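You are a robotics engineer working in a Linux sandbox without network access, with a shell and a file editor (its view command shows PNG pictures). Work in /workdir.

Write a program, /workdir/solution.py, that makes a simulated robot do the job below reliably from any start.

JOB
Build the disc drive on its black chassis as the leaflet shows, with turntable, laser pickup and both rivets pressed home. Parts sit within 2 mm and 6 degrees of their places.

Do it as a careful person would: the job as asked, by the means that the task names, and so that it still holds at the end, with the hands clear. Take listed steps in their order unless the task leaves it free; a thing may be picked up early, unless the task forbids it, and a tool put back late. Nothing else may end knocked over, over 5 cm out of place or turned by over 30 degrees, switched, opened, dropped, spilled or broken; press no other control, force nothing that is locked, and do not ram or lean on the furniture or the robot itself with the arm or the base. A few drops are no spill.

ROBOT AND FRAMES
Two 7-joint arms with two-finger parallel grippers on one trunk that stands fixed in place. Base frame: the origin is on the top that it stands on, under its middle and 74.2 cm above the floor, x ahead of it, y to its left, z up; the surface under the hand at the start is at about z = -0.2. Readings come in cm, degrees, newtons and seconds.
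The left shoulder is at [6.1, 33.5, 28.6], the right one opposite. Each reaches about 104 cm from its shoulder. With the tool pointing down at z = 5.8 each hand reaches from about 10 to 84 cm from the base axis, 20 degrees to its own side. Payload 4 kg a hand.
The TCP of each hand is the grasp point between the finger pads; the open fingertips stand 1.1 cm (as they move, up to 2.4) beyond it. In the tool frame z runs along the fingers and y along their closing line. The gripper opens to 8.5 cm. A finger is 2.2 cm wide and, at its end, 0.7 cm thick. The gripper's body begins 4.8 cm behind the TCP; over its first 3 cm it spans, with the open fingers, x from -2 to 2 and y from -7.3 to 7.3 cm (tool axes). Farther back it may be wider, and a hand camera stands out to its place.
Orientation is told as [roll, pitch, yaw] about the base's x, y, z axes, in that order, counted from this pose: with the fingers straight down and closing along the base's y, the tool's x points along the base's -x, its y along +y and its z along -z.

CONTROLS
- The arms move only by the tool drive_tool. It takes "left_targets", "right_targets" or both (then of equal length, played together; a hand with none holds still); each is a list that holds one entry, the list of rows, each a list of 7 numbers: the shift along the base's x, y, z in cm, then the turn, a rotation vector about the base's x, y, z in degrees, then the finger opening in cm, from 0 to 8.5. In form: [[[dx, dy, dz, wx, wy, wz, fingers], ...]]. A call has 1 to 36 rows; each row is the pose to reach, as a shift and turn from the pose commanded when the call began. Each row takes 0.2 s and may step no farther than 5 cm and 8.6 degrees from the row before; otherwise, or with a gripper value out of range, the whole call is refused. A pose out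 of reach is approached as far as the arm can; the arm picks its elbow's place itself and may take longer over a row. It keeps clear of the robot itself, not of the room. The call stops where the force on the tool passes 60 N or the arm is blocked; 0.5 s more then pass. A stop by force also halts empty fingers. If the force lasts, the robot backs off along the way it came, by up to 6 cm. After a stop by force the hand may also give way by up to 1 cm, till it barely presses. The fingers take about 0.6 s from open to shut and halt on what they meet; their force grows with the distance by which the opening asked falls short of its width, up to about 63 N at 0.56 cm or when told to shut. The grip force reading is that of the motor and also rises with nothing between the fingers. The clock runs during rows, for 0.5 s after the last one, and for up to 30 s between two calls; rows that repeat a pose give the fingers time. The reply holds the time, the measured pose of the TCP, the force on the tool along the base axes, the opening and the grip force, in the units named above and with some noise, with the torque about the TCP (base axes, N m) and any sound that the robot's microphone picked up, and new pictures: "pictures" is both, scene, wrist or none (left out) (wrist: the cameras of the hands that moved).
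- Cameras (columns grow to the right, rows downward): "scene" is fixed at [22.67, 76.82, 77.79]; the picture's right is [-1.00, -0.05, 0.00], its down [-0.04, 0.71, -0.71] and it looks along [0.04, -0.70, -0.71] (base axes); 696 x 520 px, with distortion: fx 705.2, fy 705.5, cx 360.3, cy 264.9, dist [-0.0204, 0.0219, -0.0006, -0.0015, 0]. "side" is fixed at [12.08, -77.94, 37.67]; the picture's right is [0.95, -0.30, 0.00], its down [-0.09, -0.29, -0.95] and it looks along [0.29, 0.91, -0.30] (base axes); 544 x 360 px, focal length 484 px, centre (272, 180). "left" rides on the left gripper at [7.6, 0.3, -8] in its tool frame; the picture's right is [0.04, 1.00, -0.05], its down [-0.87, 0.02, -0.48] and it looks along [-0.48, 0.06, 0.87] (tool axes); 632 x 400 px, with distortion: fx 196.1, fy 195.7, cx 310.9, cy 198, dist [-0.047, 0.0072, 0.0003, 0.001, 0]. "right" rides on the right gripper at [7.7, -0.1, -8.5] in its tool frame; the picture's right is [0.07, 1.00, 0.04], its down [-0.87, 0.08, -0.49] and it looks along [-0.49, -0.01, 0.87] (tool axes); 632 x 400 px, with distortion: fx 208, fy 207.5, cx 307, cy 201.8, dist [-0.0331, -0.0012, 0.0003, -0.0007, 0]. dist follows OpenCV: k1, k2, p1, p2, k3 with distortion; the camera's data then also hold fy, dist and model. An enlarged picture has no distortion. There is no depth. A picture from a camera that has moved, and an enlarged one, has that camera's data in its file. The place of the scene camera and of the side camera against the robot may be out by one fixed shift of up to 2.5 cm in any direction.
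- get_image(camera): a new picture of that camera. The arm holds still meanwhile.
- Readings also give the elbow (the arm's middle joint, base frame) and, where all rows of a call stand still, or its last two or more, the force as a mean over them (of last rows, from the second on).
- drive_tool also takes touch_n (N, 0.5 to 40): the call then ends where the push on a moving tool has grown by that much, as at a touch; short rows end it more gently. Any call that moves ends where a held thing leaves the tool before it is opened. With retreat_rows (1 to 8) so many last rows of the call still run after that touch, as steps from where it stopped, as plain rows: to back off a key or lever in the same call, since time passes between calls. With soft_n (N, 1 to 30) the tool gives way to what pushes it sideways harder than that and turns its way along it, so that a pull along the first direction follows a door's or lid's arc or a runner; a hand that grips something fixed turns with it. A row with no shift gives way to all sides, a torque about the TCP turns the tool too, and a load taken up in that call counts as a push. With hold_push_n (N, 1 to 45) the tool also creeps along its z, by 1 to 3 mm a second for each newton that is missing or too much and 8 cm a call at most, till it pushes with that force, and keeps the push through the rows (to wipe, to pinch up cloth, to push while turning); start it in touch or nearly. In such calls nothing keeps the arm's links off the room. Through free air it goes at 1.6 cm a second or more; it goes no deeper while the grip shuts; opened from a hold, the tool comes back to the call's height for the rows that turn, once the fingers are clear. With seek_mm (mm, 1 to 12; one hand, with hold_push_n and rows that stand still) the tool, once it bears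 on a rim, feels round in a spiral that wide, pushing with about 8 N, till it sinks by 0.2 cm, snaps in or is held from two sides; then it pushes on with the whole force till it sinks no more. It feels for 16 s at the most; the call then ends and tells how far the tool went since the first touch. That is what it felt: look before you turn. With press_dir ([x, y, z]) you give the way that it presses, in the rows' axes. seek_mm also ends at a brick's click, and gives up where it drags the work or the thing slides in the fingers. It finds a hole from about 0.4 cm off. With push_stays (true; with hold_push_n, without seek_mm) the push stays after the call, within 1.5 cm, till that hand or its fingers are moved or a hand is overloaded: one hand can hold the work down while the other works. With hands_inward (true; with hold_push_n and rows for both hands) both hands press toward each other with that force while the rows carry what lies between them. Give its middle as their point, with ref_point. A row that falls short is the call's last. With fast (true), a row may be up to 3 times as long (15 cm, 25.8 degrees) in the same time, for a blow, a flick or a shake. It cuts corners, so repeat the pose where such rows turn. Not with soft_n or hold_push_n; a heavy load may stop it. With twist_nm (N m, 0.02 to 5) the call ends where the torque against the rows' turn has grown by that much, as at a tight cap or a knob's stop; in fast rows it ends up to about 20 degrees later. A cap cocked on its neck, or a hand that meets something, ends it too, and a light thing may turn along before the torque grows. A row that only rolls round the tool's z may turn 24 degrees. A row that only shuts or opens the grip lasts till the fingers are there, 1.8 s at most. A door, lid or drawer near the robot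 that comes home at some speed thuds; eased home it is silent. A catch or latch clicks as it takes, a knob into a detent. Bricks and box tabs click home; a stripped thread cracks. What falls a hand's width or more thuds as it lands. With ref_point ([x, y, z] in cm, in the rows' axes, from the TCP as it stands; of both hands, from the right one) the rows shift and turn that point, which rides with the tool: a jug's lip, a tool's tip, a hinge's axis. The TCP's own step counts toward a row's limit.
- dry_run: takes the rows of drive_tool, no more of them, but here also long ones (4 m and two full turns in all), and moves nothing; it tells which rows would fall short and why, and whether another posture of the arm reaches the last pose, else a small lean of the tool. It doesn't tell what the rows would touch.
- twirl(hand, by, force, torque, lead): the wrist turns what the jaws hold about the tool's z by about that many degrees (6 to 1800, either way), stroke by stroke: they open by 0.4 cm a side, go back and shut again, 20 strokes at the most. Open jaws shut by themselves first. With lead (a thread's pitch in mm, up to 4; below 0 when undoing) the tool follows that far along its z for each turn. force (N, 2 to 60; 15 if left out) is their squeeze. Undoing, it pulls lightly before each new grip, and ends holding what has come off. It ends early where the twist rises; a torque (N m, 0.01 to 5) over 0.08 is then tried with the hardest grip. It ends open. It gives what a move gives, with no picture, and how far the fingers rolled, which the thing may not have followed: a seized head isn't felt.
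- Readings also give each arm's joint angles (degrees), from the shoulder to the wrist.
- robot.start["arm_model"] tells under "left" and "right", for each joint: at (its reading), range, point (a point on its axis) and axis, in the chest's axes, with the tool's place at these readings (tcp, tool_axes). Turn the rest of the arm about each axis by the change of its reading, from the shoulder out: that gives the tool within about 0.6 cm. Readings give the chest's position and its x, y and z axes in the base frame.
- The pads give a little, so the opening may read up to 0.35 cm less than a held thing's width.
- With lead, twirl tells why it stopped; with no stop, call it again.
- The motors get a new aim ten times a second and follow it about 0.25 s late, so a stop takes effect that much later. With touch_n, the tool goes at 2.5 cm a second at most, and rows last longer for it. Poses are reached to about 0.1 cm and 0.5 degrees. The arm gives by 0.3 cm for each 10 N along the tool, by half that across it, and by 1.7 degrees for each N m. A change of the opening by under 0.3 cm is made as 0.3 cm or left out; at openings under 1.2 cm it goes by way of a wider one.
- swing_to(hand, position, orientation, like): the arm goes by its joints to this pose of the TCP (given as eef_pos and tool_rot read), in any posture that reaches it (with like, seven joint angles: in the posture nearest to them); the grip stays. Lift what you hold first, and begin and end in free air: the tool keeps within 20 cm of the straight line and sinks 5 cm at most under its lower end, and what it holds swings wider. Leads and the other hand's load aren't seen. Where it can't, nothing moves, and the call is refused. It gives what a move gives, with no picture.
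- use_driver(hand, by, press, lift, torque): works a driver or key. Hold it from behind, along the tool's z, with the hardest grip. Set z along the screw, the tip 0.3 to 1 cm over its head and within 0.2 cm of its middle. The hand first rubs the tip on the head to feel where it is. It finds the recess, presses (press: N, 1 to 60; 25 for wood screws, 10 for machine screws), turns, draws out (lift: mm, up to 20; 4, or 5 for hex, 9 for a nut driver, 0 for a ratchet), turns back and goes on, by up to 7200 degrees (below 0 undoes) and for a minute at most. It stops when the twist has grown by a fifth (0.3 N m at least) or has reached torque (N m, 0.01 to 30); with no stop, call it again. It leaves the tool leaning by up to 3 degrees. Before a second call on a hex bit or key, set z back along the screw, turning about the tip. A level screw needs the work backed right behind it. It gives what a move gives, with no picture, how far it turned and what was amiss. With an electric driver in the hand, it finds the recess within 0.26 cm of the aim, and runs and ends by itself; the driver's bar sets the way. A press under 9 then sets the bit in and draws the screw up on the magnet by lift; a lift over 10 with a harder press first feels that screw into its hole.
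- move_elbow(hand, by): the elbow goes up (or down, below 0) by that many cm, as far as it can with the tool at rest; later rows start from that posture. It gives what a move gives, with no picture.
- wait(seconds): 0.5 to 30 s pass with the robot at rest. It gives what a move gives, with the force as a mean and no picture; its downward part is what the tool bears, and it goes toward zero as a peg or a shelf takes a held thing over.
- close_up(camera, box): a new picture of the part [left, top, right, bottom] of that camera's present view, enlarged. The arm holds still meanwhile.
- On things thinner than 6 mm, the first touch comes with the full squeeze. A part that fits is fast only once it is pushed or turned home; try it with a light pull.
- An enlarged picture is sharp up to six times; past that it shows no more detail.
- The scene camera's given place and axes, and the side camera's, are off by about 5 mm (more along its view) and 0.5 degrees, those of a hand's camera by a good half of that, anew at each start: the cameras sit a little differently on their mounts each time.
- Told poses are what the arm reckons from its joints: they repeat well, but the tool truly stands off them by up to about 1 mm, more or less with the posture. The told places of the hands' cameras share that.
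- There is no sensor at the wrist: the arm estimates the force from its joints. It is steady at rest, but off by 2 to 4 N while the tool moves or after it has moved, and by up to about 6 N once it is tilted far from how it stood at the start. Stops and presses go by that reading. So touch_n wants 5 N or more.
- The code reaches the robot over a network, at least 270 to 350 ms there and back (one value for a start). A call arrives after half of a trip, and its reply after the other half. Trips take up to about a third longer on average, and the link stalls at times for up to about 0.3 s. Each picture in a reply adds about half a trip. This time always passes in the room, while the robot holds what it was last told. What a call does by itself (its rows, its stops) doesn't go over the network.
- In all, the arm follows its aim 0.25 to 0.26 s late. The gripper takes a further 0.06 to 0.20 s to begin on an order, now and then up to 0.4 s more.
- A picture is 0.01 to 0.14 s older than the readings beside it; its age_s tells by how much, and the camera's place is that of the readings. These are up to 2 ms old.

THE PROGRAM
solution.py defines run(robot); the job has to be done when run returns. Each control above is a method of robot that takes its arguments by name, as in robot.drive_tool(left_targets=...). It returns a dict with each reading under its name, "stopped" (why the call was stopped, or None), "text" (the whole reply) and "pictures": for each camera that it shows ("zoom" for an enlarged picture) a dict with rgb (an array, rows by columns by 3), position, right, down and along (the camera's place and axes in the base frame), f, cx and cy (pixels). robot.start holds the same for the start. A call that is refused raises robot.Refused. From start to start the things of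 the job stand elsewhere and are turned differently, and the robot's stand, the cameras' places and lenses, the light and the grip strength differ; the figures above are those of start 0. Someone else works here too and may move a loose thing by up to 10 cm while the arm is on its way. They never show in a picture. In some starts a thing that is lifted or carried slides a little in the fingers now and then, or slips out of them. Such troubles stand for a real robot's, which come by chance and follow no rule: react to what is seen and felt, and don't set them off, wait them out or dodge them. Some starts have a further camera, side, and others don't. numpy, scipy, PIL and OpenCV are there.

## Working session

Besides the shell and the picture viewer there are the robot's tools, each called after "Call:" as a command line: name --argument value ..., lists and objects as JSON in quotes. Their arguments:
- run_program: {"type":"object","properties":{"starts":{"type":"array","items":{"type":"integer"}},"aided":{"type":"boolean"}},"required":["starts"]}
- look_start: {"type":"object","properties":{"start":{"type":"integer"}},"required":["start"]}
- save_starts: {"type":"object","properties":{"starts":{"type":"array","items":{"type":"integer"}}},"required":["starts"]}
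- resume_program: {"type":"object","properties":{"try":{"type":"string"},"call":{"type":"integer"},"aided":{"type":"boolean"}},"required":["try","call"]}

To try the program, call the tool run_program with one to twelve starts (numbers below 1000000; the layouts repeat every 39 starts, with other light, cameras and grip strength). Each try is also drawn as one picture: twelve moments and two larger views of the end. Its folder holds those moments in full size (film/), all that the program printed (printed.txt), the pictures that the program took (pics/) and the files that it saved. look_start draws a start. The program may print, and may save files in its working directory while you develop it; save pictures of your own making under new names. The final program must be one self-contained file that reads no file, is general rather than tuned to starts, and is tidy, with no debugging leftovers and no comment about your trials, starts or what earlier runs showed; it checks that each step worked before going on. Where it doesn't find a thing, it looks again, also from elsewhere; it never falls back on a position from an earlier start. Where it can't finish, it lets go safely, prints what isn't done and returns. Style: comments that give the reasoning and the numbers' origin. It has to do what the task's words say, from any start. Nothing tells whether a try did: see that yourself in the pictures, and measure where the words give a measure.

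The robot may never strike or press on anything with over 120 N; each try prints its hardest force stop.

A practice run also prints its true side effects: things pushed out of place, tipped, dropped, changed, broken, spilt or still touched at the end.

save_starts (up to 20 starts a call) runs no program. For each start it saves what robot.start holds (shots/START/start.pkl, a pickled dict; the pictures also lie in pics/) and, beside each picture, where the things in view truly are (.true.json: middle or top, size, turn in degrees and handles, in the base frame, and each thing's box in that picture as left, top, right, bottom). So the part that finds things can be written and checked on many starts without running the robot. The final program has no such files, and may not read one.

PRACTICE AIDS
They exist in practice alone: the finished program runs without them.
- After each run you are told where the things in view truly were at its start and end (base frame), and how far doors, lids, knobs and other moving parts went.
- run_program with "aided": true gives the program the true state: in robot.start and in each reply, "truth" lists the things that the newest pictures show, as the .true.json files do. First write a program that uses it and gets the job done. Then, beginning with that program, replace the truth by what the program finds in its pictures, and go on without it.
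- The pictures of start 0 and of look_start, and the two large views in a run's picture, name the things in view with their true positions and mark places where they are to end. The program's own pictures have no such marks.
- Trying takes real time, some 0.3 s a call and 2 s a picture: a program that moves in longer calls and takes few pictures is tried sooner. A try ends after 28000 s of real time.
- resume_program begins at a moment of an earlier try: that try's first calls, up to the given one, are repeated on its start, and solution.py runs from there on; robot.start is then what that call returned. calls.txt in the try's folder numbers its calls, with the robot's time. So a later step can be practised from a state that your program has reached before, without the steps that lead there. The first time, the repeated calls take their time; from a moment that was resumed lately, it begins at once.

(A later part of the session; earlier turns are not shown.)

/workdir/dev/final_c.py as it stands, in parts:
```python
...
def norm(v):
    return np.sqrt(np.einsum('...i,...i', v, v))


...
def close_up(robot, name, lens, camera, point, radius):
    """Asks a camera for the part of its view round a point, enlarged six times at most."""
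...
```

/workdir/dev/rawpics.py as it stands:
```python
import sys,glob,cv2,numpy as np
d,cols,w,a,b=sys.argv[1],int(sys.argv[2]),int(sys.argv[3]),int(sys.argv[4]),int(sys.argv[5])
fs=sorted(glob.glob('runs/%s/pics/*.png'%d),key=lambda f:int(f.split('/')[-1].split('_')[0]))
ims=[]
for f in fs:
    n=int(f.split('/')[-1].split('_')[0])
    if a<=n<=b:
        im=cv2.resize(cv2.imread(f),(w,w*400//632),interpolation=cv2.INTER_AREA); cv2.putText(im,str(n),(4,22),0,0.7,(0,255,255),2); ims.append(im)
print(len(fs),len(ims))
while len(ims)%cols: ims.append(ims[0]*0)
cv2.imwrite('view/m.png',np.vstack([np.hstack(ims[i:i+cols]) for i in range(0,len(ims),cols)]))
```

Call:
run_program --starts '[329,330,331,332,333,334,335,336,362,365,366,367]'

```text
start 329: the program ran to its end; ended at 811 s after 440 calls; force stops 0; side effects: none; picture: runs/043_start329/film.png
truly, at the start (base frame, cm): rubber damper middle [22.5, 9.1, 1.0], turned -56.0 degrees; rubber damper middle [19.8, 5.0, 1.0], turned 58.0 degrees; rubber damper middle [32.2, 5.5, 1.0], turned -172.0 degrees; rubber damper middle [32.0, 20.0, 1.0], turned 147.0 degrees; motor frame middle [39.7, -30.4, 1.2], turned 159.0 degrees; large gear middle [42.5, 19.5, 1.3], turned 133.0 degrees; double gear middle [36.5, 14.5, 1.5], turned 64.0 degrees; belt pulley middle [45.4, 7.8, 1.4], turned -74.0 degrees; clamp bridge middle [21.3, -30.5, 0.9], turned -2.0 degrees; disc clamper middle [29.5, -33.7, 1.3], turned -77.0 degrees; laser pickup middle [28.2, -25.9, 1.0], turned 92.0 degrees; disc turntable middle [35.5, -41.3, 0.8], turned 145.0 degrees; push rivet middle [17.0, -5.1, 0.4], turned -169.0 degrees; push rivet middle [19.9, -14.8, 1.0], turned 83.0 degrees; disc drive leaflet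 middle [60.2, -10.2, 12.0], turned -91.0 degrees; drive chassis middle [33.7, -10.2, 3.4], turned -93.0 degrees
truly, at the end (base frame, cm): rubber damper middle [31.7, -8.3, 2.3], turned -69.0 degrees; rubber damper middle [35.9, -8.5, 2.3], turned 105.0 degrees; rubber damper middle [35.5, -18.1, 2.3], turned -178.0 degrees; rubber damper middle [31.2, -17.9, 2.3], turned 138.0 degrees; motor frame middle [33.6, -13.2, 4.0], turned -93.0 degrees; large gear middle [30.5, -3.5, 2.5], turned 122.0 degrees; double gear middle [33.8, -2.5, 2.8], turned 61.0 degrees; belt pulley middle [36.5, -3.9, 3.6], turned -61.0 degrees; clamp bridge middle [33.7, -10.3, 6.5], turned 87.0 degrees; disc clamper middle [33.7, -10.3, 6.7], turned -83.0 degrees; laser pickup middle [33.5, -14.9, 4.7], turned -93.0 degrees; disc turntable middle [33.7, -10.3, 4.8], turned -146.0 degrees; push rivet middle [28.3, -10.0, 6.2], turned 38.0 degrees; push rivet middle [39.2, -10.5, 6.2], turned 44.0 degrees; small disc player middle [52.9, -65.8, 2.7], turned -93.0 degrees; white signal plug middle [39.8, -68.9, -0.1], turned 96.0 degrees
The drive is built.

start 330: the program ran to its end; ended at 877 s after 501 calls; force stops 0; side effects: none; picture: runs/043_start330/film.png
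truly, at the start (base frame, cm): rubber damper middle [37.0, 28.9, 0.3], turned 143.0 degrees; rubber damper middle [18.3, 6.0, 0.3], turned -72.0 degrees; rubber damper middle [25.0, 16.5, 1.2], turned 129.0 degrees; rubber damper middle [30.4, 28.6, 0.3], turned -86.0 degrees; motor frame middle [44.4, -19.6, 1.4], turned 29.0 degrees; large gear middle [44.2, 30.0, 1.0], turned -174.0 degrees; double gear middle [37.7, 22.7, 1.7], turned -127.0 degrees; belt pulley middle [45.9, 17.7, 1.6], turned -111.0 degrees; clamp bridge middle [27.4, -23.5, 1.1], turned -177.0 degrees; disc clamper middle [21.8, -12.6, 1.5], turned 13.0 degrees; laser pickup middle [24.9, -4.5, 1.2], turned -23.0 degrees; disc turntable middle [37.1, -25.2, 1.2], turned 106.0 degrees; push rivet middle [18.2, 11.2, 0.3], turned 96.0 degrees; push rivet middle [27.1, 27.9, 0.3], turned -49.0 degrees; drive chassis middle [36.2, -1.9, 3.5], turned -84.0 degrees; teal job board middle [35.2, -2.0, 0.9], turned -84.0 degrees
truly, at the end (base frame, cm): rubber damper middle [34.1, -0.4, 2.4], turned 79.0 degrees; rubber damper middle [38.0, 0.1, 2.4], turned -52.0 degrees; rubber damper middle [38.9, -9.0, 2.4], turned 127.0 degrees; rubber damper middle [34.9, -9.3, 2.4], turned -86.0 degrees; motor frame middle [36.5, -4.7, 4.0], turned -85.0 degrees; large gear middle [32.2, 3.9, 2.6], turned -138.0 degrees; double gear middle [35.2, 5.3, 2.9], turned -124.0 degrees; belt pulley middle [37.9, 4.4, 3.6], turned -95.0 degrees; clamp bridge middle [36.2, -1.9, 6.4], turned 96.0 degrees; disc clamper middle [36.2, -1.9, 6.6], turned 48.0 degrees; laser pickup middle [36.6, -6.2, 4.7], turned -84.0 degrees; disc turntable middle [36.2, -1.9, 4.7], turned 90.0 degrees; push rivet middle [41.3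, -1.4, 6.1], turned 155.0 degrees; push rivet middle [31.1, -2.4, 6.1], turned 131.0 degrees; yellow signal lead middle [34.3, -62.2, 0.0]; yellow signal plug middle [45.8, -64.1, 0.2], turned 56.0 degrees
The drive is built.

start 331: the program ran to its end; ended at 826 s after 473 calls; force stops 0; side effects: none; picture: runs/043_start331/film.png
truly, at the start (base frame, cm): rubber damper middle [32.7, 2.8, 1.1], turned -10.0 degrees; rubber damper middle [29.3, 16.6, 0.3], turned -53.0 degrees; rubber damper middle [37.7, 16.6, 0.3], turned 22.0 degrees; rubber damper middle [22.7, 9.4, 1.1], turned -165.0 degrees; motor frame middle [41.4, -32.1, 1.3], turned 24.0 degrees; large gear middle [38.6, 10.8, 1.4], turned 103.0 degrees; double gear middle [45.9, -17.8, 1.6], turned -13.0 degrees; belt pulley middle [42.8, 0.1, 1.5], turned -98.0 degrees; clamp bridge middle [24.1, -33.4, 1.0], turned 3.0 degrees; disc clamper middle [21.1, -18.8, 1.4], turned 131.0 degrees; laser pickup middle [32.7, -29.6, 1.2], turned -62.0 degrees; disc turntable middle [28.5, -42.6, 0.7], turned 159.0 degrees; push rivet middle [18.4, -12.6, 0.2], turned -45.0 degrees; push rivet middle [16.4, 1.9, 0.2], turned 89.0 degrees; disc drive leaflet middle [60.8, -14.0, 13.3], turned -91.0 degrees; green signal plug middle [38.8, -58.6, 0.2], turned 87.0 degrees
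truly, at the end (base frame, cm): rubber damper middle [36.7, -12.0, 2.3], turned -53.0 degrees; rubber damper middle [32.8, -12.0, 2.3], turned -98.0 degrees; rubber damper middle [32.8, -20.8, 2.3], turned 7.0 degrees; rubber damper middle [36.6, -20.9, 2.3], turned -163.0 degrees; motor frame middle [34.8, -16.4, 3.8], turned -91.0 degrees; large gear middle [31.6, -7.7, 2.5], turned 99.0 degrees; double gear middle [34.5, -6.6, 2.8], turned -10.0 degrees; belt pulley middle [37.1, -7.7, 3.5], turned -126.0 degrees; clamp bridge middle [34.8, -13.7, 6.2], turned 90.0 degrees; disc clamper middle [34.8, -13.7, 6.4], turned 178.0 degrees; laser pickup middle [34.8, -18.0, 4.5], turned -91.0 degrees; disc turntable middle [34.8, -13.7, 4.6], turned -146.0 degrees; push rivet middle [39.8, -13.8, 5.9], turned -179.0 degrees; push rivet middle [29.7, -13.7, 5.9], turned 12.0 degrees; white signal plug middle [38.1, -66.9, 0.2], turned 77.0 degrees; green signal plug middle [42.5, -65.2, 0.2], turned 84.0 degrees
Trying again: the front blue damper has turned in the fingers.
The drive is built.

start 332: the program ran to its end; ended at 827 s after 449 calls; force stops 0; side effects: none; picture: runs/043_start332/film.png
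truly, at the start (base frame, cm): rubber damper middle [30.6, 30.7, 0.6], turned 82.0 degrees; rubber damper middle [25.0, 18.9, 0.6], turned 127.0 degrees; rubber damper middle [27.2, 31.2, 0.6], turned 91.0 degrees; rubber damper middle [44.8, 27.8, 0.6], turned 157.0 degrees; motor frame middle [41.1, -17.4, 0.8], turned -88.0 degrees; large gear middle [48.6, 31.4, 0.9], turned -8.0 degrees; double gear middle [39.5, 22.2, 1.1], turned 79.0 degrees; belt pulley middle [47.9, 8.4, 1.0], turned -53.0 degrees; clamp bridge middle [21.0, -16.4, 0.5], turned 66.0 degrees; disc clamper middle [18.7, -26.3, 0.1], turned 99.0 degrees; laser pickup middle [33.2, -12.2, 0.7], turned 53.0 degrees; disc turntable middle [37.0, -26.9, -0.3], turned -61.0 degrees; push rivet middle [28.4, 18.0, 0.6], turned -105.0 degrees; push rivet middle [22.0, 5.9, 0.6], turned -120.0 degrees; disc drive leaflet middle [60.8, 3.2, 12.8], turned -91.0 degrees; drive chassis middle [34.8, 3.8, 3.0], turned -91.0 degrees
truly, at the end (base frame, cm): rubber damper middle [32.8, 5.7, 1.8], turned 48.0 degrees; rubber damper middle [36.9, 5.6, 1.8], turned -157.0 degrees; rubber damper middle [32.6, -3.6, 1.8], turned 102.0 degrees; rubber damper middle [36.6, -3.6, 1.8], turned -179.0 degrees; motor frame middle [34.7, 1.0, 3.5], turned -91.0 degrees; large gear middle [31.5, 10.2, 2.1], turned -2.0 degrees; double gear middle [34.6, 11.3, 2.4], turned 58.0 degrees; belt pulley middle [37.3, 10.0, 3.1], turned -38.0 degrees; clamp bridge middle [34.8, 3.8, 5.9], turned 89.0 degrees; disc clamper middle [34.8, 3.9, 6.1], turned 104.0 degrees; laser pickup middle [34.7, -0.6, 4.2], turned -91.0 degrees; disc turntable middle [34.8, 3.8, 4.2], turned -104.0 degrees; push rivet middle [29.5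, 4.0, 5.6], turned 175.0 degrees; push rivet middle [40.0, 3.7, 5.6], turned -127.0 degrees; yellow signal plug middle [39.4, -68.2, -0.4], turned 90.0 degrees; yellow signal plug middle [42.6, -68.0, -0.4], turned 54.0 degrees
The drive is built.

start 333: the program ran to its end; ended at 818 s after 457 calls; force stops 0; side effects: none; picture: runs/043_start333/film.png
truly, at the start (base frame, cm): rubber damper middle [21.2, 26.2, 0.9], turned 5.0 degrees; rubber damper middle [44.8, 28.4, 0.9], turned -92.0 degrees; rubber damper middle [21.5, 14.0, 0.9], turned 133.0 degrees; rubber damper middle [17.9, 20.4, 0.9], turned -68.0 degrees; motor frame middle [42.6, -22.3, 1.1], turned -170.0 degrees; large gear middle [35.7, 25.8, 1.2], turned -119.0 degrees; double gear middle [33.6, 14.8, 1.5], turned 121.0 degrees; belt pulley middle [41.7, 17.9, 1.4], turned 21.0 degrees; clamp bridge middle [27.3, -24.7, 0.8], turned 176.0 degrees; disc clamper middle [24.1, -10.0, 1.3], turned -90.0 degrees; laser pickup middle [33.6, -23.8, 0.9], turned -161.0 degrees; disc turntable middle [36.8, -32.6, 0.9], turned 12.0 degrees; push rivet middle [22.1, -6.9, 0.9], turned -62.0 degrees; push rivet middle [16.6, 17.1, 0.9], turned 58.0 degrees; disc drive leaflet middle [62.3, 2.2, 13.4], turned -83.0 degrees; drive chassis middle [35.9, -2.7, 3.4], turned -84.0 degrees
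truly, at the end (base frame, cm): rubber damper middle [33.5, -1.0, 2.2], turned -53.0 degrees; rubber damper middle [37.9, -0.5, 2.2], turned -31.0 degrees; rubber damper middle [39.0, -10.5, 2.2], turned 130.0 degrees; rubber damper middle [34.7, -11.0, 2.2], turned -76.0 degrees; motor frame middle [36.2, -5.7, 4.0], turned -84.0 degrees; large gear middle [31.5, 3.5, 2.5], turned -144.0 degrees; double gear middle [34.7, 5.2, 2.8], turned 94.0 degrees; belt pulley middle [37.7, 4.1, 3.6], turned 10.0 degrees; clamp bridge middle [35.9, -2.7, 6.6], turned 96.0 degrees; disc clamper middle [35.9, -2.7, 6.8], turned -55.0 degrees; laser pickup middle [36.4, -7.5, 4.7], turned -84.0 degrees; disc turntable middle [35.9, -2.7, 4.8], turned 28.0 degrees; push rivet middle [41.5, -2.1, 6.3], turned -122.0 degrees; push rivet middle [30.3, -3.3, 6.3], turned -172.0 degrees; yellow signal lead middle [36.5, -68.5, -0.6]; yellow signal plug middle [46.3, -68.3, -0.2], turned 67.0 degrees
Trying again: the rear blue damper isn't where it was.
The drive is built.

start 334: the program ran to its end; ended at 820 s after 470 calls; force stops 0; side effects: none; picture: runs/043_start334/film.png
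truly, at the start (base frame, cm): rubber damper middle [33.2, 9.7, 0.9], turned -145.0 degrees; rubber damper middle [41.1, 23.6, 0.0], turned 177.0 degrees; rubber damper middle [22.3, 13.2, 0.9], turned -113.0 degrees; rubber damper middle [53.4, 16.8, 0.1], turned 88.0 degrees; motor frame middle [41.6, -27.0, 1.1], turned -67.0 degrees; large gear middle [48.7, 22.1, 1.2], turned 69.0 degrees; double gear middle [47.4, -1.5, 1.4], turned 67.0 degrees; belt pulley middle [29.7, 17.2, 1.3], turned 97.0 degrees; clamp bridge middle [24.6, -26.6, 0.8], turned 173.0 degrees; disc clamper middle [47.0, 11.8, 1.2], turned 168.0 degrees; laser pickup middle [30.8, -28.0, 0.9], turned -65.0 degrees; disc turntable middle [34.2, -35.4, 0.9], turned 15.0 degrees; push rivet middle [24.4, 17.0, 0.9], turned 130.0 degrees; push rivet middle [34.3, -22.1, 0.9], turned -80.0 degrees; disc drive leaflet middle [61.6, -8.5, 11.9], turned -93.0 degrees; drive chassis middle [35.8, -7.1, 3.3], turned -93.0 degrees
truly, at the end (base frame, cm): rubber damper middle [38.0, -5.4, 2.2], turned -104.0 degrees; rubber damper middle [33.9, -5.1, 2.2], turned 79.0 degrees; rubber damper middle [37.5, -14.8, 2.2], turned -110.0 degrees; rubber damper middle [33.3, -14.6, 2.2], turned 161.0 degrees; motor frame middle [35.7, -9.9, 3.8], turned -93.0 degrees; large gear middle [32.7, -0.5, 2.4], turned 67.0 degrees; double gear middle [35.9, 0.5, 2.7], turned 72.0 degrees; belt pulley middle [38.6, -0.8, 3.4], turned 104.0 degrees; clamp bridge middle [35.8, -7.1, 6.3], turned 87.0 degrees; disc clamper middle [35.9, -7.1, 6.5], turned 152.0 degrees; laser pickup middle [35.6, -11.6, 4.5], turned -93.0 degrees; disc turntable middle [35.8, -7.1, 4.6], turned 21.0 degrees; push rivet middle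 [30.4, -6.8, 6.0], turned 133.0 degrees; push rivet middle [41.1, -7.4, 6.0], turned 119.0 degrees; white signal plug middle [37.0, -63.5, -0.2], turned 112.0 degrees; white signal plug middle [35.7, -70.6, -0.2], turned 102.0 degrees
The drive is built.

start 335: the program ran to its end; ended at 1012 s after 547 calls; force stops 1, the hardest at 60 N; side effects: none; picture: runs/043_start335/film.png
truly, at the start (base frame, cm): rubber damper middle [39.1, 13.2, 0.4], turned 149.0 degrees; rubber damper middle [27.8, -0.9, 1.3], turned 113.0 degrees; rubber damper middle [15.1, -0.3, 0.4], turned -54.0 degrees; rubber damper middle [23.7, 14.6, 0.4], turned 102.0 degrees; motor frame middle [34.5, -40.0, 1.5], turned 160.0 degrees; large gear middle [45.7, 9.6, 1.4], turned -24.0 degrees; double gear middle [32.6, 2.1, 1.8], turned -89.0 degrees; belt pulley middle [38.8, 0.6, 1.7], turned 127.0 degrees; clamp bridge middle [17.1, -34.9, 1.1], turned 157.0 degrees; disc clamper middle [17.7, -14.9, 1.6], turned 96.0 degrees; laser pickup middle [16.4, -25.9, 1.3], turned 22.0 degrees; disc turntable middle [23.5, -45.0, 0.8], turned -169.0 degrees; push rivet middle [21.9, -1.2, 1.2], turned 3.0 degrees; push rivet middle [33.8, 11.7, 0.4], turned 88.0 degrees; disc drive leaflet middle [55.9, -19.5, 12.9], turned -96.0 degrees; drive chassis middle [30.0, -16.9, 3.5], turned -96.0 degrees
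truly, at the end (base frame, cm): rubber damper middle [28.3, -15.0, 2.4], turned 100.0 degrees; rubber damper middle [32.1, -15.4, 2.4], turned 79.0 degrees; rubber damper middle [31.2, -24.0, 2.4], turned -35.0 degrees; rubber damper middle [27.5, -23.7, 2.4], turned 97.0 degrees; motor frame middle [29.8, -19.6, 3.9], turned -96.0 degrees; large gear middle [27.4, -10.7, 2.7], turned -108.0 degrees; double gear middle [30.4, -9.9, 2.9], turned -86.0 degrees; belt pulley middle [32.8, -11.2, 3.6], turned 143.0 degrees; clamp bridge middle [30.1, -16.9, 6.3], turned -96.0 degrees; disc clamper middle [30.0, -16.9, 6.4], turned 95.0 degrees; laser pickup middle [29.6, -21.1, 4.6], turned -96.0 degrees; disc turntable middle [30.1, -16.9, 4.7], turned -100.0 degrees; push rivet middle [34.9, -17.4, 6.0], turned 57.0 degrees; push rivet middle [25.1, -16.4, 6.0], turned -176.0 degrees; small disc player middle [46.5, -71.0, 3.2], turned -98.0 degrees; green signal plug middle [31.7, -66.0, 0.3], turned 84.0 degrees
Trying again: the rear orange damper doesn't show between the fingers.
Trying again: the left hand stopped on its way: stopped in row 10 (left hand): the held thing left the tool; the commanded pose is now the measured one.
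Trying again: the front rivet doesn't show between the fingers.
The drive is built.

start 336: the program ran to its end; ended at 978 s after 537 calls; force stops 0; side effects: none; picture: runs/043_start336/film.png
truly, at the start (base frame, cm): rubber damper middle [24.8, 19.2, 1.0], turned 88.0 degrees; rubber damper middle [29.5, 25.0, 0.3], turned -4.0 degrees; rubber damper middle [21.4, 14.2, 1.0], turned -150.0 degrees; rubber damper middle [18.0, 20.5, 0.2], turned 80.0 degrees; motor frame middle [39.8, -27.0, 1.2], turned -138.0 degrees; large gear middle [50.6, 23.0, 0.4], turned 157.0 degrees; double gear middle [32.4, 15.1, 1.5], turned 53.0 degrees; belt pulley middle [46.1, 0.7, 1.4], turned 159.0 degrees; clamp bridge middle [21.0, -19.0, 0.9], turned -2.0 degrees; disc clamper middle [15.4, -11.9, 0.5], turned -27.0 degrees; laser pickup middle [18.4, -2.0, 0.9], turned -46.0 degrees; disc turntable middle [26.6, -31.1, 0.7], turned -34.0 degrees; push rivet middle [32.6, 22.0, 1.0], turned -92.0 degrees; push rivet middle [27.7, 24.9, 0.6], turned 20.0 degrees; drive chassis middle [33.4, -4.0, 3.2], turned -95.0 degrees; teal job board middle [32.5, -3.9, 0.8], turned -95.0 degrees
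truly, at the end (base frame, cm): rubber damper middle [35.4, -2.4, 2.1], turned 169.0 degrees; rubber damper middle [31.7, -2.1, 2.1], turned 4.0 degrees; rubber damper middle [34.7, -10.9, 2.1], turned -149.0 degrees; rubber damper middle [31.0, -10.6, 2.1], turned 75.0 degrees; motor frame middle [33.2, -6.6, 3.6], turned -94.0 degrees; large gear middle [30.8, 2.0, 2.4], turned 178.0 degrees; double gear middle [33.7, 2.9, 2.6], turned 52.0 degrees; belt pulley middle [36.0, 1.6, 3.3], turned 147.0 degrees; clamp bridge middle [33.4, -4.0, 5.9], turned 86.0 degrees; disc clamper middle [33.4, -4.0, 6.0], turned 17.0 degrees; laser pickup middle [33.1, -8.0, 4.3], turned -94.0 degrees; disc turntable middle [33.4, -4.0, 4.3], turned -69.0 degrees; push rivet middle [38.2, -4.3, 5.6], turned 116.0 degrees; push rivet middle [28.6, -3.6, 5.6], turned -120.0 degrees; small disc player middle [51.1, -60.0, 3.0], turned -95.0 degrees; white signal plug middle [37.4, -69.1, 0.1], turned 78.0 degrees
Trying again: the belt pulley isn't where it was.
The drive is built.

start 362: the program ran to its end; ended at 1433 s after 815 calls; force stops 0; side effects: none; picture: runs/043_start362/film.png
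truly, at the start (base frame, cm): rubber damper middle [15.2, 28.5, 0.1], turned 92.0 degrees; rubber damper middle [21.3, 33.3, 0.9], turned -143.0 degrees; rubber damper middle [40.0, 37.5, 0.0], turned -174.0 degrees; rubber damper middle [17.0, 33.2, 0.9], turned -93.0 degrees; motor frame middle [41.3, -12.0, 1.1], turned 92.0 degrees; large gear middle [46.8, 33.4, 1.1], turned 54.0 degrees; double gear middle [41.3, 27.7, 1.4], turned 127.0 degrees; belt pulley middle [23.4, 0.6, 1.3], turned 69.0 degrees; clamp bridge middle [24.3, -12.9, 0.7], turned 177.0 degrees; disc clamper middle [30.8, 27.4, 1.2], turned 136.0 degrees; laser pickup middle [28.1, -23.3, 0.9], turned 31.0 degrees; disc turntable middle [33.5, -12.6, 0.8], turned -144.0 degrees; push rivet middle [32.1, 23.1, 0.8], turned 169.0 degrees; push rivet middle [21.3, 19.6, 0.8], turned 149.0 degrees; drive chassis middle [34.3, 6.3, 3.2], turned -87.0 degrees; disc drive leaflet middle [60.4, 7.7, 13.2], turned -87.0 degrees
truly, at the end (base frame, cm): rubber damper middle [32.3, 8.0, 2.1], turned 93.0 degrees; rubber damper middle [36.3, 8.2, 2.1], turned 49.0 degrees; rubber damper middle [36.7, -1.1, 2.1], turned 173.0 degrees; rubber damper middle [32.7, -1.3, 2.1], turned -171.0 degrees; motor frame middle [34.6, 3.4, 3.7], turned -87.0 degrees; large gear middle [30.7, 12.3, 2.3], turned 12.0 degrees; double gear middle [33.7, 13.7, 2.6], turned 108.0 degrees; belt pulley middle [36.4, 12.6, 3.3], turned 67.0 degrees; clamp bridge middle [34.4, 6.2, 6.2], turned 93.0 degrees; disc clamper middle [30.8, 27.3, 1.2], turned 136.0 degrees; laser pickup middle [34.7, 1.8, 4.4], turned -87.0 degrees; disc turntable middle [34.4, 6.3, 4.5], turned -149.0 degrees; push rivet middle [39.6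, 6.5, 5.9], turned -91.0 degrees; push rivet middle [21.3, 19.5, 0.8], turned -122.0 degrees; yellow signal plug middle [44.3, -67.2, -0.2], turned 45.0 degrees; red signal plug middle [44.7, -70.9, -0.2], turned 93.0 degrees
Trying again: the rear orange damper isn't where it was.
Trying again: the rear rivet hasn't snapped home.
Trying again: the rear rivet hasn't snapped home.
Trying again: the rear rivet hasn't snapped home.
Trying again: the rear rivet hasn't snapped home.
Trying again: the rear rivet hasn't snapped home.
Trying again: the rear rivet hasn't snapped home.
Trying again: the rear rivet hasn't snapped home.
Trying again: the rear rivet isn't where it was.
Trying again: the rear rivet hasn't snapped home.
Trying again: the rear rivet isn't where it was.
Trying again: the rear rivet hasn't snapped home.
Trying again: the rear rivet hasn't snapped home.
Trying again: the rear rivet hasn't snapped home.
Trying again: the rear rivet hasn't snapped home.
Stopped: the rear rivet couldn't be fitted.
Not done: rear rivet, front rivet, disc clamper.

start 365: the program ran to its end; ended at 874 s after 481 calls; force stops 0; side effects: none; picture: runs/043_start365/film.png
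truly, at the start (base frame, cm): rubber damper middle [19.6, 20.4, 0.8], turned -47.0 degrees; rubber damper middle [19.7, 23.0, 0.8], turned -20.0 degrees; rubber damper middle [27.3, 9.7, 0.8], turned -18.0 degrees; rubber damper middle [36.5, 21.6, 0.8], turned 10.0 degrees; motor frame middle [36.7, -25.7, 1.0], turned -168.0 degrees; large gear middle [46.6, 22.1, 1.0], turned 94.0 degrees; double gear middle [41.4, 14.5, 1.3], turned 173.0 degrees; belt pulley middle [33.4, 15.2, 1.2], turned -149.0 degrees; clamp bridge middle [15.7, -21.4, 0.6], turned 177.0 degrees; disc clamper middle [25.9, -22.3, 1.1], turned 45.0 degrees; laser pickup middle [32.0, -34.3, 0.8], turned 101.0 degrees; disc turntable middle [25.5, -30.6, 0.7], turned -126.0 degrees; push rivet middle [22.7, 10.1, 0.7], turned -23.0 degrees; push rivet middle [22.4, 14.3, 0.7], turned -81.0 degrees; drive chassis middle [31.6, -4.9, 3.2], turned -97.0 degrees; disc drive leaflet middle [57.2, -10.0, 11.9], turned -96.0 degrees
truly, at the end (base frame, cm): rubber damper middle [33.8, -3.3, 2.0], turned -71.0 degrees; rubber damper middle [29.7, -2.8, 2.0], turned -70.0 degrees; rubber damper middle [32.8, -12.8, 2.0], turned -17.0 degrees; rubber damper middle [28.7, -12.3, 2.0], turned 16.0 degrees; motor frame middle [31.2, -7.8, 3.7], turned -97.0 degrees; large gear middle [28.8, 1.9, 2.3], turned 91.0 degrees; double gear middle [32.1, 2.7, 2.5], turned -179.0 degrees; belt pulley middle [34.7, 1.2, 3.3], turned -145.0 degrees; clamp bridge middle [31.6, -4.9, 6.2], turned -97.0 degrees; disc clamper middle [31.5, -5.0, 6.4], turned 66.0 degrees; laser pickup middle [31.0, -9.5, 4.4], turned -97.0 degrees; disc turntable middle [31.6, -4.9, 4.5], turned -87.0 degrees; push rivet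 middle [37.0, -5.5, 5.9], turned 124.0 degrees; push rivet middle [26.2, -4.3, 5.9], turned 135.0 degrees; small disc player middle [47.2, -61.6, 2.4], turned -97.0 degrees; white signal plug middle [27.7, -68.1, -0.4], turned 72.0 degrees
Trying again: the motor frame isn't where it was.
The drive is built.

start 366: the program ran to its end; ended at 836 s after 453 calls; force stops 0; side effects: none; picture: runs/043_start366/film.png
truly, at the start (base frame, cm): rubber damper middle [22.1, -3.6, 1.5], turned -102.0 degrees; rubber damper middle [31.9, 25.6, 1.5], turned 148.0 degrees; rubber damper middle [21.4, 14.1, 1.5], turned 26.0 degrees; rubber damper middle [30.3, 14.6, 1.5], turned 106.0 degrees; motor frame middle [45.9, -20.6, 1.7], turned -109.0 degrees; large gear middle [42.4, 26.9, 1.7], turned -97.0 degrees; double gear middle [45.6, 17.0, 2.0], turned -170.0 degrees; belt pulley middle [34.6, 20.9, 1.9], turned 4.0 degrees; clamp bridge middle [26.6, -21.4, 1.3], turned -175.0 degrees; disc clamper middle [25.4, -31.6, 1.8], turned 99.0 degrees; laser pickup middle [51.8, -23.3, 1.5], turned 153.0 degrees; disc turntable middle [34.8, -26.9, 1.4], turned -120.0 degrees; push rivet middle [46.0, 30.7, 1.4], turned 67.0 degrees; push rivet middle [18.4, 15.4, 1.4], turned -67.0 degrees; drive chassis middle [35.8, -0.5, 3.9], turned -84.0 degrees; disc drive leaflet middle [61.6, 1.6, 12.4], turned -85.0 degrees
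truly, at the end (base frame, cm): rubber damper middle [37.7, 1.7, 2.7], turned -123.0 degrees; rubber damper middle [33.4, 1.3, 2.7], turned -145.0 degrees; rubber damper middle [34.4, -8.6, 2.7], turned 34.0 degrees; rubber damper middle [38.7, -8.1, 2.7], turned 105.0 degrees; motor frame middle [36.1, -3.5, 4.5], turned -84.0 degrees; large gear middle [31.5, 5.8, 3.0], turned -104.0 degrees; double gear middle [34.6, 7.4, 3.3], turned -166.0 degrees; belt pulley middle [37.6, 6.4, 4.1], turned -1.0 degrees; clamp bridge middle [35.8, -0.5, 7.1], turned -84.0 degrees; disc clamper middle [35.8, -0.5, 7.3], turned 97.0 degrees; laser pickup middle [36.3, -5.2, 5.2], turned -84.0 degrees; disc turntable middle [35.8, -0.5, 5.3], turned -132.0 degrees; push rivet middle [30.2, -1.0, 6.8], turned -162.0 degrees; push rivet middle [41.3, 0.1, 6.8], turned 137.0 degrees; white signal lead middle [38.2, -64.1, 0.3]; yellow signal plug middle [43.4, -71.4, 0.3], turned 78.0 degrees
The drive is built.

start 367: the program ran to its end; ended at 888 s after 456 calls; force stops 0; side effects: none; picture: runs/043_start367/film.png
truly, at the start (base frame, cm): rubber damper middle [17.2, 13.5, 1.3], turned -172.0 degrees; rubber damper middle [24.9, 29.3, 1.3], turned -70.0 degrees; rubber damper middle [21.7, 26.9, 1.3], turned -95.0 degrees; rubber damper middle [26.8, 17.3, 1.3], turned -108.0 degrees; motor frame middle [42.1, -20.6, 1.5], turned 67.0 degrees; large gear middle [40.5, 27.3, 1.6], turned -50.0 degrees; double gear middle [38.0, 15.9, 1.8], turned 78.0 degrees; belt pulley middle [33.0, 21.7, 1.7], turned -145.0 degrees; clamp bridge middle [24.6, -20.2, 1.1], turned 41.0 degrees; disc clamper middle [21.9, -1.7, 1.6], turned -39.0 degrees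; laser pickup middle [40.5, -29.2, 1.3], turned -115.0 degrees; disc turntable middle [29.6, -30.9, 0.9], turned 74.0 degrees; push rivet middle [11.5, -0.1, 0.3], turned 173.0 degrees; push rivet middle [18.3, 32.9, 0.3], turned 161.0 degrees; drive chassis middle [33.3, 0.2, 3.7], turned -87.0 degrees; disc drive leaflet middle [59.5, 3.1, 12.8], turned -86.0 degrees
truly, at the end (base frame, cm): rubber damper middle [35.3, 2.1, 2.5], turned -140.0 degrees; rubber damper middle [31.1, 1.9, 2.5], turned -130.0 degrees; rubber damper middle [31.7, -7.6, 2.5], turned -88.0 degrees; rubber damper middle [35.8, -7.4, 2.5], turned -101.0 degrees; motor frame middle [33.5, -2.7, 4.2], turned -87.0 degrees; large gear middle [29.4, 6.5, 2.8], turned -80.0 degrees; double gear middle [32.6, 7.8, 3.1], turned 77.0 degrees; belt pulley middle [35.4, 6.8, 3.8], turned -152.0 degrees; clamp bridge middle [33.3, 0.2, 6.7], turned 93.0 degrees; disc clamper middle [33.3, 0.2, 6.9], turned -103.0 degrees; laser pickup middle [33.6, -4.4, 4.9], turned -87.0 degrees; disc turntable middle [33.3, 0.2, 5.0], turned 153.0 degrees; push rivet middle [38.7, 0.5, 6.4], turned -111.0 degrees; push rivet middle [27.9, -0.1, 6.4], turned 50.0 degrees; yellow signal plug middle [40.6, -67.4, 0.2], turned 63.0 degrees; yellow signal plug middle [41.0, -71.7, 0.2], turned 59.0 degrees
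The drive is built.
```

```bash
cd /workdir; ls runs/043_start362; head -5 runs/043_start362/calls.txt; grep -n -i "hold_push\|snap" runs/043_start362/calls.txt | head -40; grep -n -i "force\|stop" runs/043_start335/calls.txt | head
```

```text
calls.txt
film
film.png
pics
printed.txt
solution.py
1 1.4 s drive_tool
2 4.1 s drive_tool
3 5.7 s drive_tool
4 6.0 s close_up
5 7.2 s drive_tool
```

```bash
cd /workdir && sed -n 330,470p runs/043_start362/calls.txt | awk '{printf "%s:%s%s ", $1,$2,substr($4,1,1)}'; echo; python3 dev/rawpics.py 043_start362 5 380 345 460; grep -h -o "'heard': [^}]*" runs/0[3-4]*/log.txt | sort | uniq -c | sort -rn | head -20
```

```text
330:635.4d 331:637.0m 332:639.4d 333:641.0m 334:641.2c 335:642.1c 336:643.5d 337:644.5d 338:645.4d 339:646.4d 340:647.4d 341:649.6d 342:650.8d 343:652.2d 344:652.5c 345:653.9d 346:656.5d 347:658.1d 348:658.4c 349:659.6d 350:662.5d 351:664.0d 352:665.6d 353:667.2d 354:668.6d 355:670.0d 356:670.3c 357:673.0d 358:673.3c 359:676.0d 360:676.3c 361:678.6d 362:680.4d 363:680.7c 364:683.3d 365:684.5d 366:684.8c 367:686.4d 368:689.5d 369:691.2d 370:691.5c 371:692.7c 372:694.2d 373:696.4d 374:697.5d 375:698.9d 376:699.2c 377:701.5d 378:701.8c 379:703.8d 380:704.0c 381:711.0d 382:713.6d 383:716.4d 384:717.6d 385:717.9c 386:720.4d 387:721.6d 388:721.9c 389:723.5d 390:726.7d 391:729.4m 392:732.6d 393:734.2m 394:734.5c 395:735.2c 396:735.7c 397:737.0d 398:745.0d 399:745.3c 400:747.3d 401:748.5d 402:748.8c 403:750.2d 404:751.7d 405:752.0c 406:753.6d 407:756.2d 408:757.6d 409:757.9c 410:759.1d 411:763.3d 412:764.9d 413:766.5d 414:768.0d 415:769.6d 416:771.2d 417:772.6d 418:774.0d 419:774.3c 420:775.9d 421:777.9d 422:778.1c 423:780.3d 424:780.6c 425:782.4d 426:782.6c 427:784.7d 428:786.3d 429:786.6c 430:787.8d 431:791.6d 432:793.2d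 433:794.8d 434:796.4d 435:797.9d 436:799.5d 437:800.9d 438:802.3d 439:802.6c 440:804.2d 441:806.2d 442:806.5c 443:811.5d 444:814.4d 445:816.6d 446:816.9c 447:821.0d 448:822.8d 449:823.0c 450:825.3c 451:828.1d 452:828.4c 453:829.1c 454:832.3d 455:834.1m 456:834.4c 457:835.6c 458:839.2d 459:839.5c 460:842.5d 461:842.8c 462:844.2c 463:845.7c 464:848.4d 465:848.7c 466:850.2c 467:853.3d 468:853.6c 469:854.3c 470:856.0c 
278 30
    199 'heard': 'snap'
```

View /workdir/view/m.png

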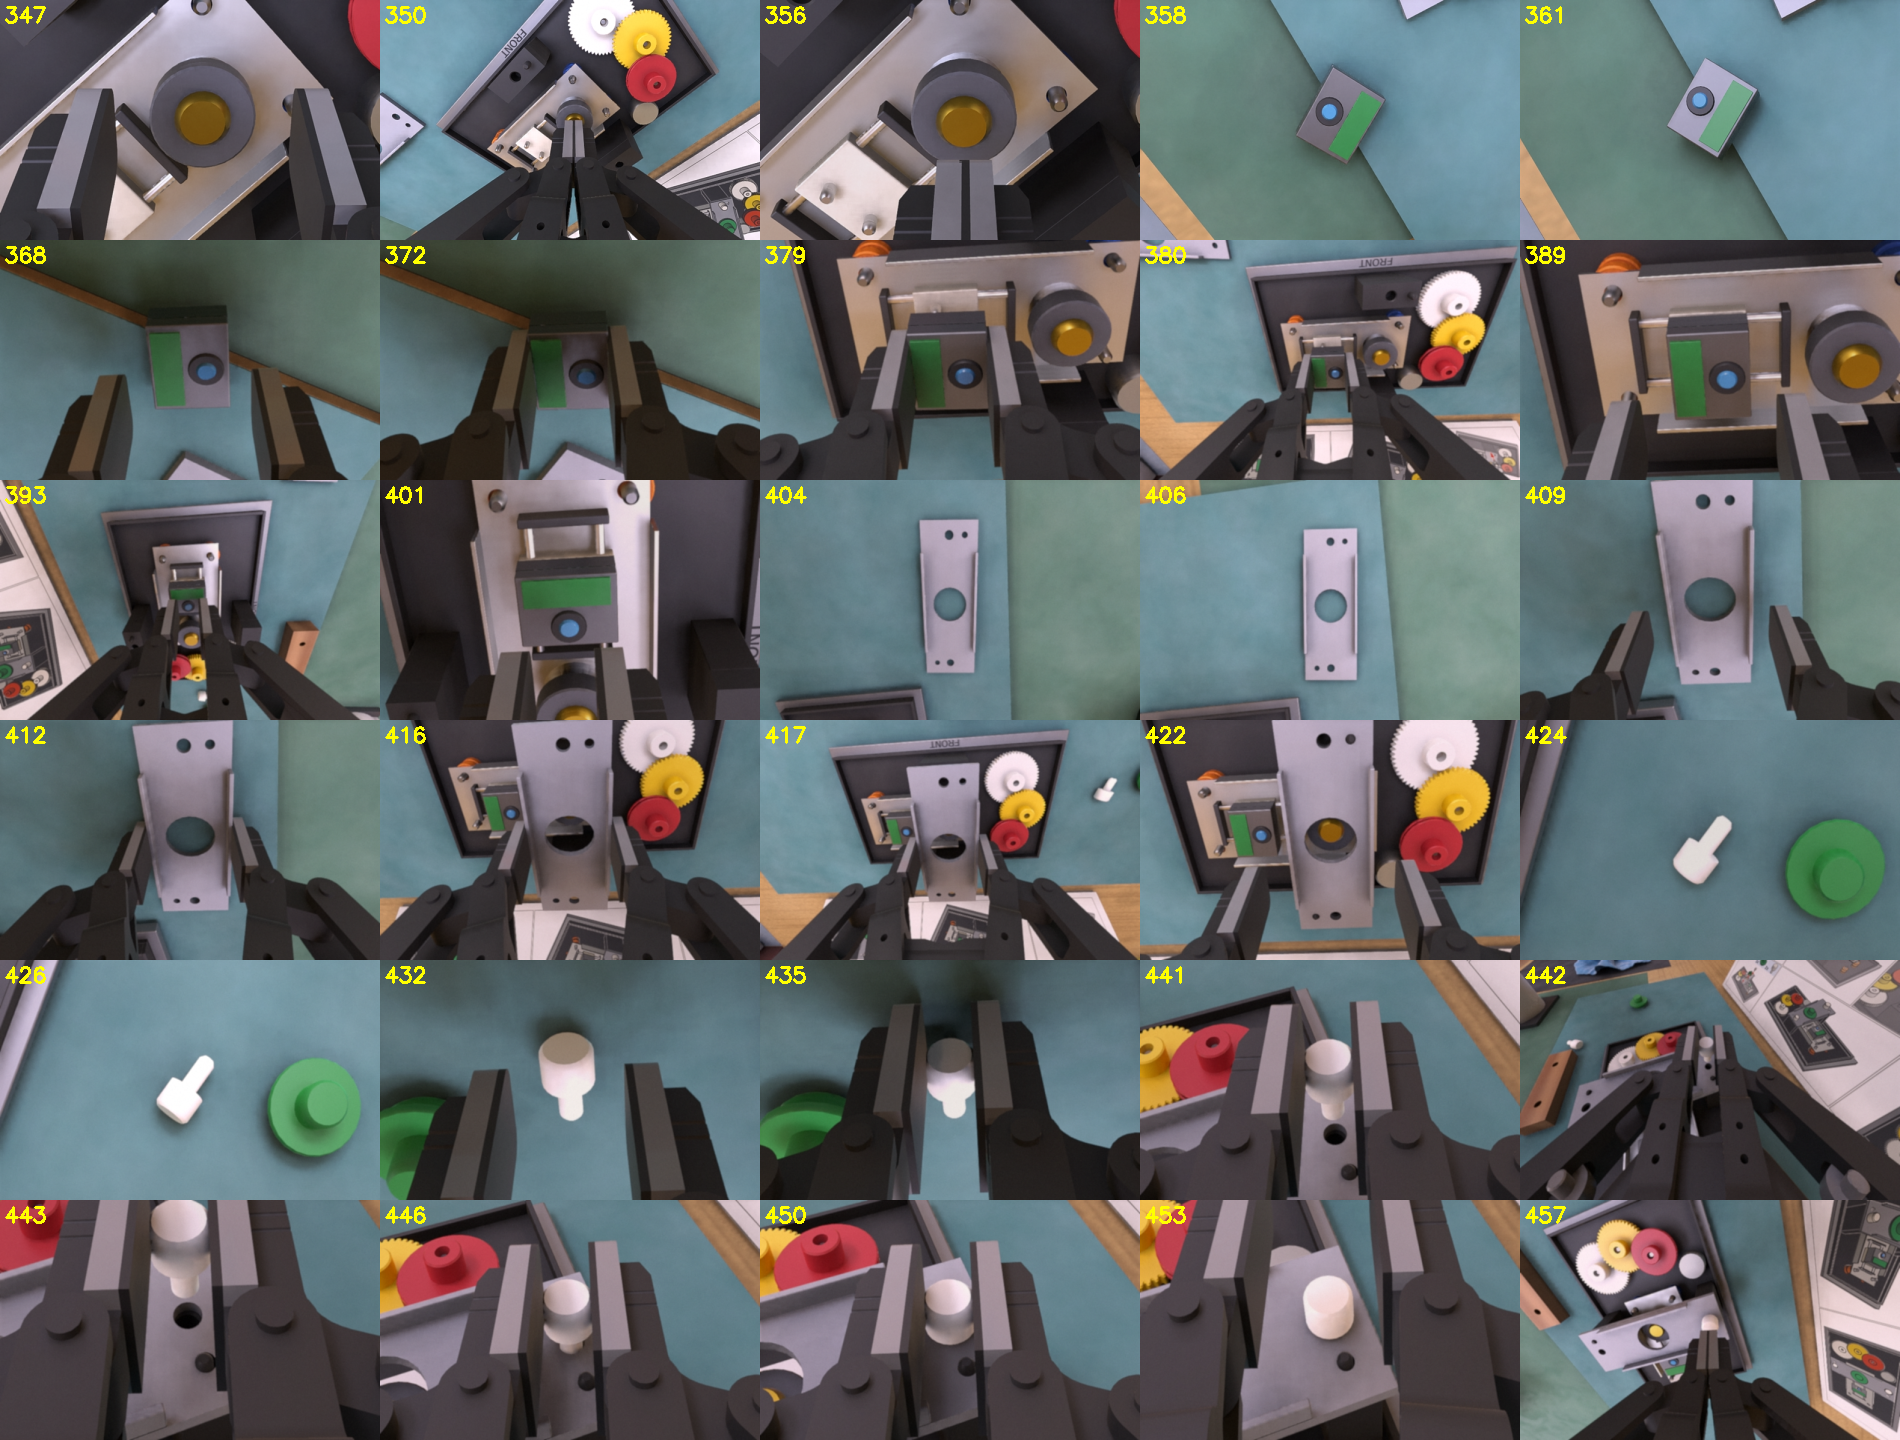

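```bash
cd /workdir && cat > solution.py <<'EOF'
def run(robot):
    s = robot.start
    print({k: v for k, v in s.items() if k not in ('pictures', 'arm_model')})
    r = robot.wait(seconds=0.5)
    print(r['text'])
    side = 'left' if r['left_gripper_force'] > r['right_gripper_force'] else 'right'
    w = r[side + '_width'] - 0.5
    for i in range(5):
        r = robot.drive_tool(**{side + '_targets': [[[0, 0, 0.12, 0, 0, 0, w]] * 3]})
        print(r[side + '_eef_pos'], r[side + '_force'], r.get('heard'))
    r = robot.close_up(camera=side, box=[200, 100, 420, 300])
    print({k: v for k, v in r.items() if k not in ('pictures', 'arm_model')})
EOF
```

```text
(no output)
```

Call:
resume_program --try "043_start362" --call 402

```text
start 362: the program ran to its end; ended at 758 s after 7 calls; force stops 0; side effects: drive rivet0 is still touched; picture: runs/044_start362/film.png
truly, at the start (base frame, cm): rubber damper middle [15.2, 28.5, 0.1], turned 92.0 degrees; rubber damper middle [21.3, 33.3, 0.9], turned -143.0 degrees; rubber damper middle [40.0, 37.5, 0.0], turned -174.0 degrees; rubber damper middle [17.0, 33.2, 0.9], turned -93.0 degrees; motor frame middle [41.3, -12.0, 1.1], turned 92.0 degrees; large gear middle [46.8, 33.4, 1.1], turned 54.0 degrees; double gear middle [41.3, 27.7, 1.4], turned 127.0 degrees; belt pulley middle [23.4, 0.6, 1.3], turned 69.0 degrees; clamp bridge middle [24.3, -12.9, 0.7], turned 177.0 degrees; disc clamper middle [30.8, 27.4, 1.2], turned 136.0 degrees; laser pickup middle [28.1, -23.3, 0.9], turned 31.0 degrees; disc turntable middle [33.5, -12.6, 0.8], turned -144.0 degrees; push rivet middle [32.1, 23.1, 0.8], turned 169.0 degrees; push rivet middle [21.3, 19.6, 0.8], turned 149.0 degrees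; drive chassis middle [34.3, 6.3, 3.2], turned -87.0 degrees; disc drive leaflet middle [60.4, 7.7, 13.2], turned -87.0 degrees
truly, at the end (base frame, cm): rubber damper middle [32.3, 8.1, 2.1], turned 93.0 degrees; rubber damper middle [36.2, 8.2, 2.1], turned 49.0 degrees; rubber damper middle [36.7, -1.0, 2.1], turned 173.0 degrees; rubber damper middle [32.7, -1.2, 2.1], turned -171.0 degrees; motor frame middle [34.5, 3.5, 3.7], turned -87.0 degrees; large gear middle [30.6, 12.4, 2.3], turned 12.0 degrees; double gear middle [33.6, 13.7, 2.6], turned 108.0 degrees; belt pulley middle [36.3, 12.7, 3.3], turned 67.0 degrees; clamp bridge middle [34.3, 6.3, 6.2], turned 93.0 degrees; disc clamper middle [30.8, 27.4, 1.2], turned 136.0 degrees; laser pickup middle [34.6, 1.9, 4.4], turned -87.0 degrees; disc turntable middle [34.4, 6.3, 4.5], turned -149.0 degrees; push rivet middle [39.6, 6.6, 6.5], turned -91.0 degrees; push rivet middle [21.3, 19.5, 0.8], turned -122.0 degrees; drive chassis middle [34.3, 6.3, 3.2], turned -87.0 degrees; teal job board middle [33.3, 6.3, 0.6], turned -87.0 degrees
{'stopped': None, 'text': '4.57 times; it has an f, cx and cy of its own', 'clock': 748.8, 'left_eef_pos': [39.08, 4.7, 8.01], 'left_tool_rot': [-1.3, 78.1, -106.4], 'left_force': [0.7, -3.1, 2.9], 'left_torque': [0.55, 0.08, 0.22], 'left_width': 1.27, 'left_gripper_force': 35.2, 'left_joint angles': [73.1, 78.7, 16.3, 58.7, 30.5, 106.7, -144.1], 'left_elbow': [18.5, -6.42, 36.68], 'right_eef_pos': [38.54, -65.57, 35.98], 'right_tool_rot': [-0.2, 0.0, 134.9], 'right_force': [2.6, 0.1, 0.2], 'right_torque': [0.05, 0.32, -0.09], 'right_width': 8.52, 'right_gripper_force': 0.0, 'right_joint angles': [-16.9, 23.6, 45.9, 72.8, -16.9, 90.4, 15.2], 'right_elbow': [22.3,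 -38.71, 67.01], 'chest position': [0.01, -0.01, 28.58], 'chest axes': [[1.0, 0.0, 0.0001], [0.0, 1.0, 0.0], [-0.0001, 0.0, 1.0]], 'heard': 'snap', '4.57 times; it has an f, cx and cy of its own': ''}
clock: 750.2
left_eef_pos: [39.08, 4.7, 8.01]
left_tool_rot: [-1.3, 78.1, -106.4]
left_force: [0.7, -3.0, 2.7]
left_mean force: [0.75, -3.05, 2.76]
left_torque: [0.54, 0.07, 0.22]
left_width: 1.27
left_gripper_force: 35.3
left_joint angles: [73.1, 78.7, 16.3, 58.8, 30.5, 106.7, -144.1]
left_elbow: [18.5, -6.29, 36.7]
right_eef_pos: [38.54, -65.57, 35.98]
right_tool_rot: [-0.2, 0.0, 134.9]
right_force: [2.5, -0.1, 0.2]
right_mean force: [2.49, -0.14, 0.21]
right_torque: [0.09, 0.29, -0.11]
right_width: 8.52
right_gripper_force: 0.1
right_joint angles: [-16.9, 23.6, 45.9, 72.8, -16.9, 90.4, 15.2]
right_elbow: [22.3, -38.71, 67.01]
chest position: [0.01, -0.01, 28.58]
chest axes: [[1.0, 0.0, 0.0001], [0.0, 1.0, 0.0], [-0.0001, 0.0, 1.0]]
[39.08, 4.7, 8.0] [0.9, -3.5, -0.7] None
[39.08, 4.7, 8.01] [1.1, -3.9, -4.7] None
[39.09, 4.73, 8.17] [0.6, -0.2, -4.9] None
[39.1, 4.72, 8.39] [0.9, -2.9, -1.7] None
[39.09, 4.72, 8.44] [1.3, -2.8, -3.0] None
{'stopped': None, 'text': '1.90 times; it has an f, cx and cy of its own', '1.90 times; it has an f, cx and cy of its own': ''}
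```

```bash
cd /workdir && cat > solution.py <<'EOF'
import numpy as np
def run(robot):
    s = robot.start
    print(s['clock'], s.get('heard'), s['text'][-200:])
    r = robot.wait(seconds=0.5)
    side = 'left' if r['left_eef_pos'][2] < 25 else 'right'
    def go(tag, rows, **k):
        nonlocal r
        r = robot.drive_tool(**{side + '_targets': [[[float(v) for v in row] for row in rows]]}, **k)
        print(tag, r['clock'], r[side + '_eef_pos'], r[side + '_tool_rot'], r[side + '_force'], r[side + '_width'], r[side + '_gripper_force'], r.get('heard'), (r['stopped'] or '')[:80])
    go('start', [[0] * 7])
    home = np.array(r[side + '_eef_pos'])
    if s['clock'] < 760:
        go('touch', [[0, 0, -0.15 * (i + 1), 0, 0, 0, 0] for i in range(14)], touch_n=7)
        out = home - (6, 33 if side == 'left' else -33, 0); out[2] = 0; way = -(np.array([0, 0, 1]) + 0.3 * out / np.linalg.norm(out)); way /= np.linalg.norm(way)
        for f in 12, 22, 32, 39, 45:
            go('press %d' % f, [[0] * 7] * 4, hold_push_n=f, press_dir=way.tolist())
        go('up', [[*(-way * (i + 1)), 0, 0, 0, 0] for i in range(4)])
    else:
        home = np.array([39.6, 6.55, 11])
    d = home - r[side + '_eef_pos']
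    go('over', [[*d, 0, 0, 0, 2.6]] * 4)
    d = np.r_[home[:2], 8.72] - r[side + '_eef_pos']
    go('down', [[*(d * (i + 1) / 8), 0, 0, 0, 2.6] for i in range(8)], touch_n=7)
    go('grip', [[0] * 6 + [0.6]])
    for i in range(8):
        go('pull', [[0, 0, 0.15, 0, 0, 0, 0.6]] * 3)
EOF
```

```text
(no output)
```

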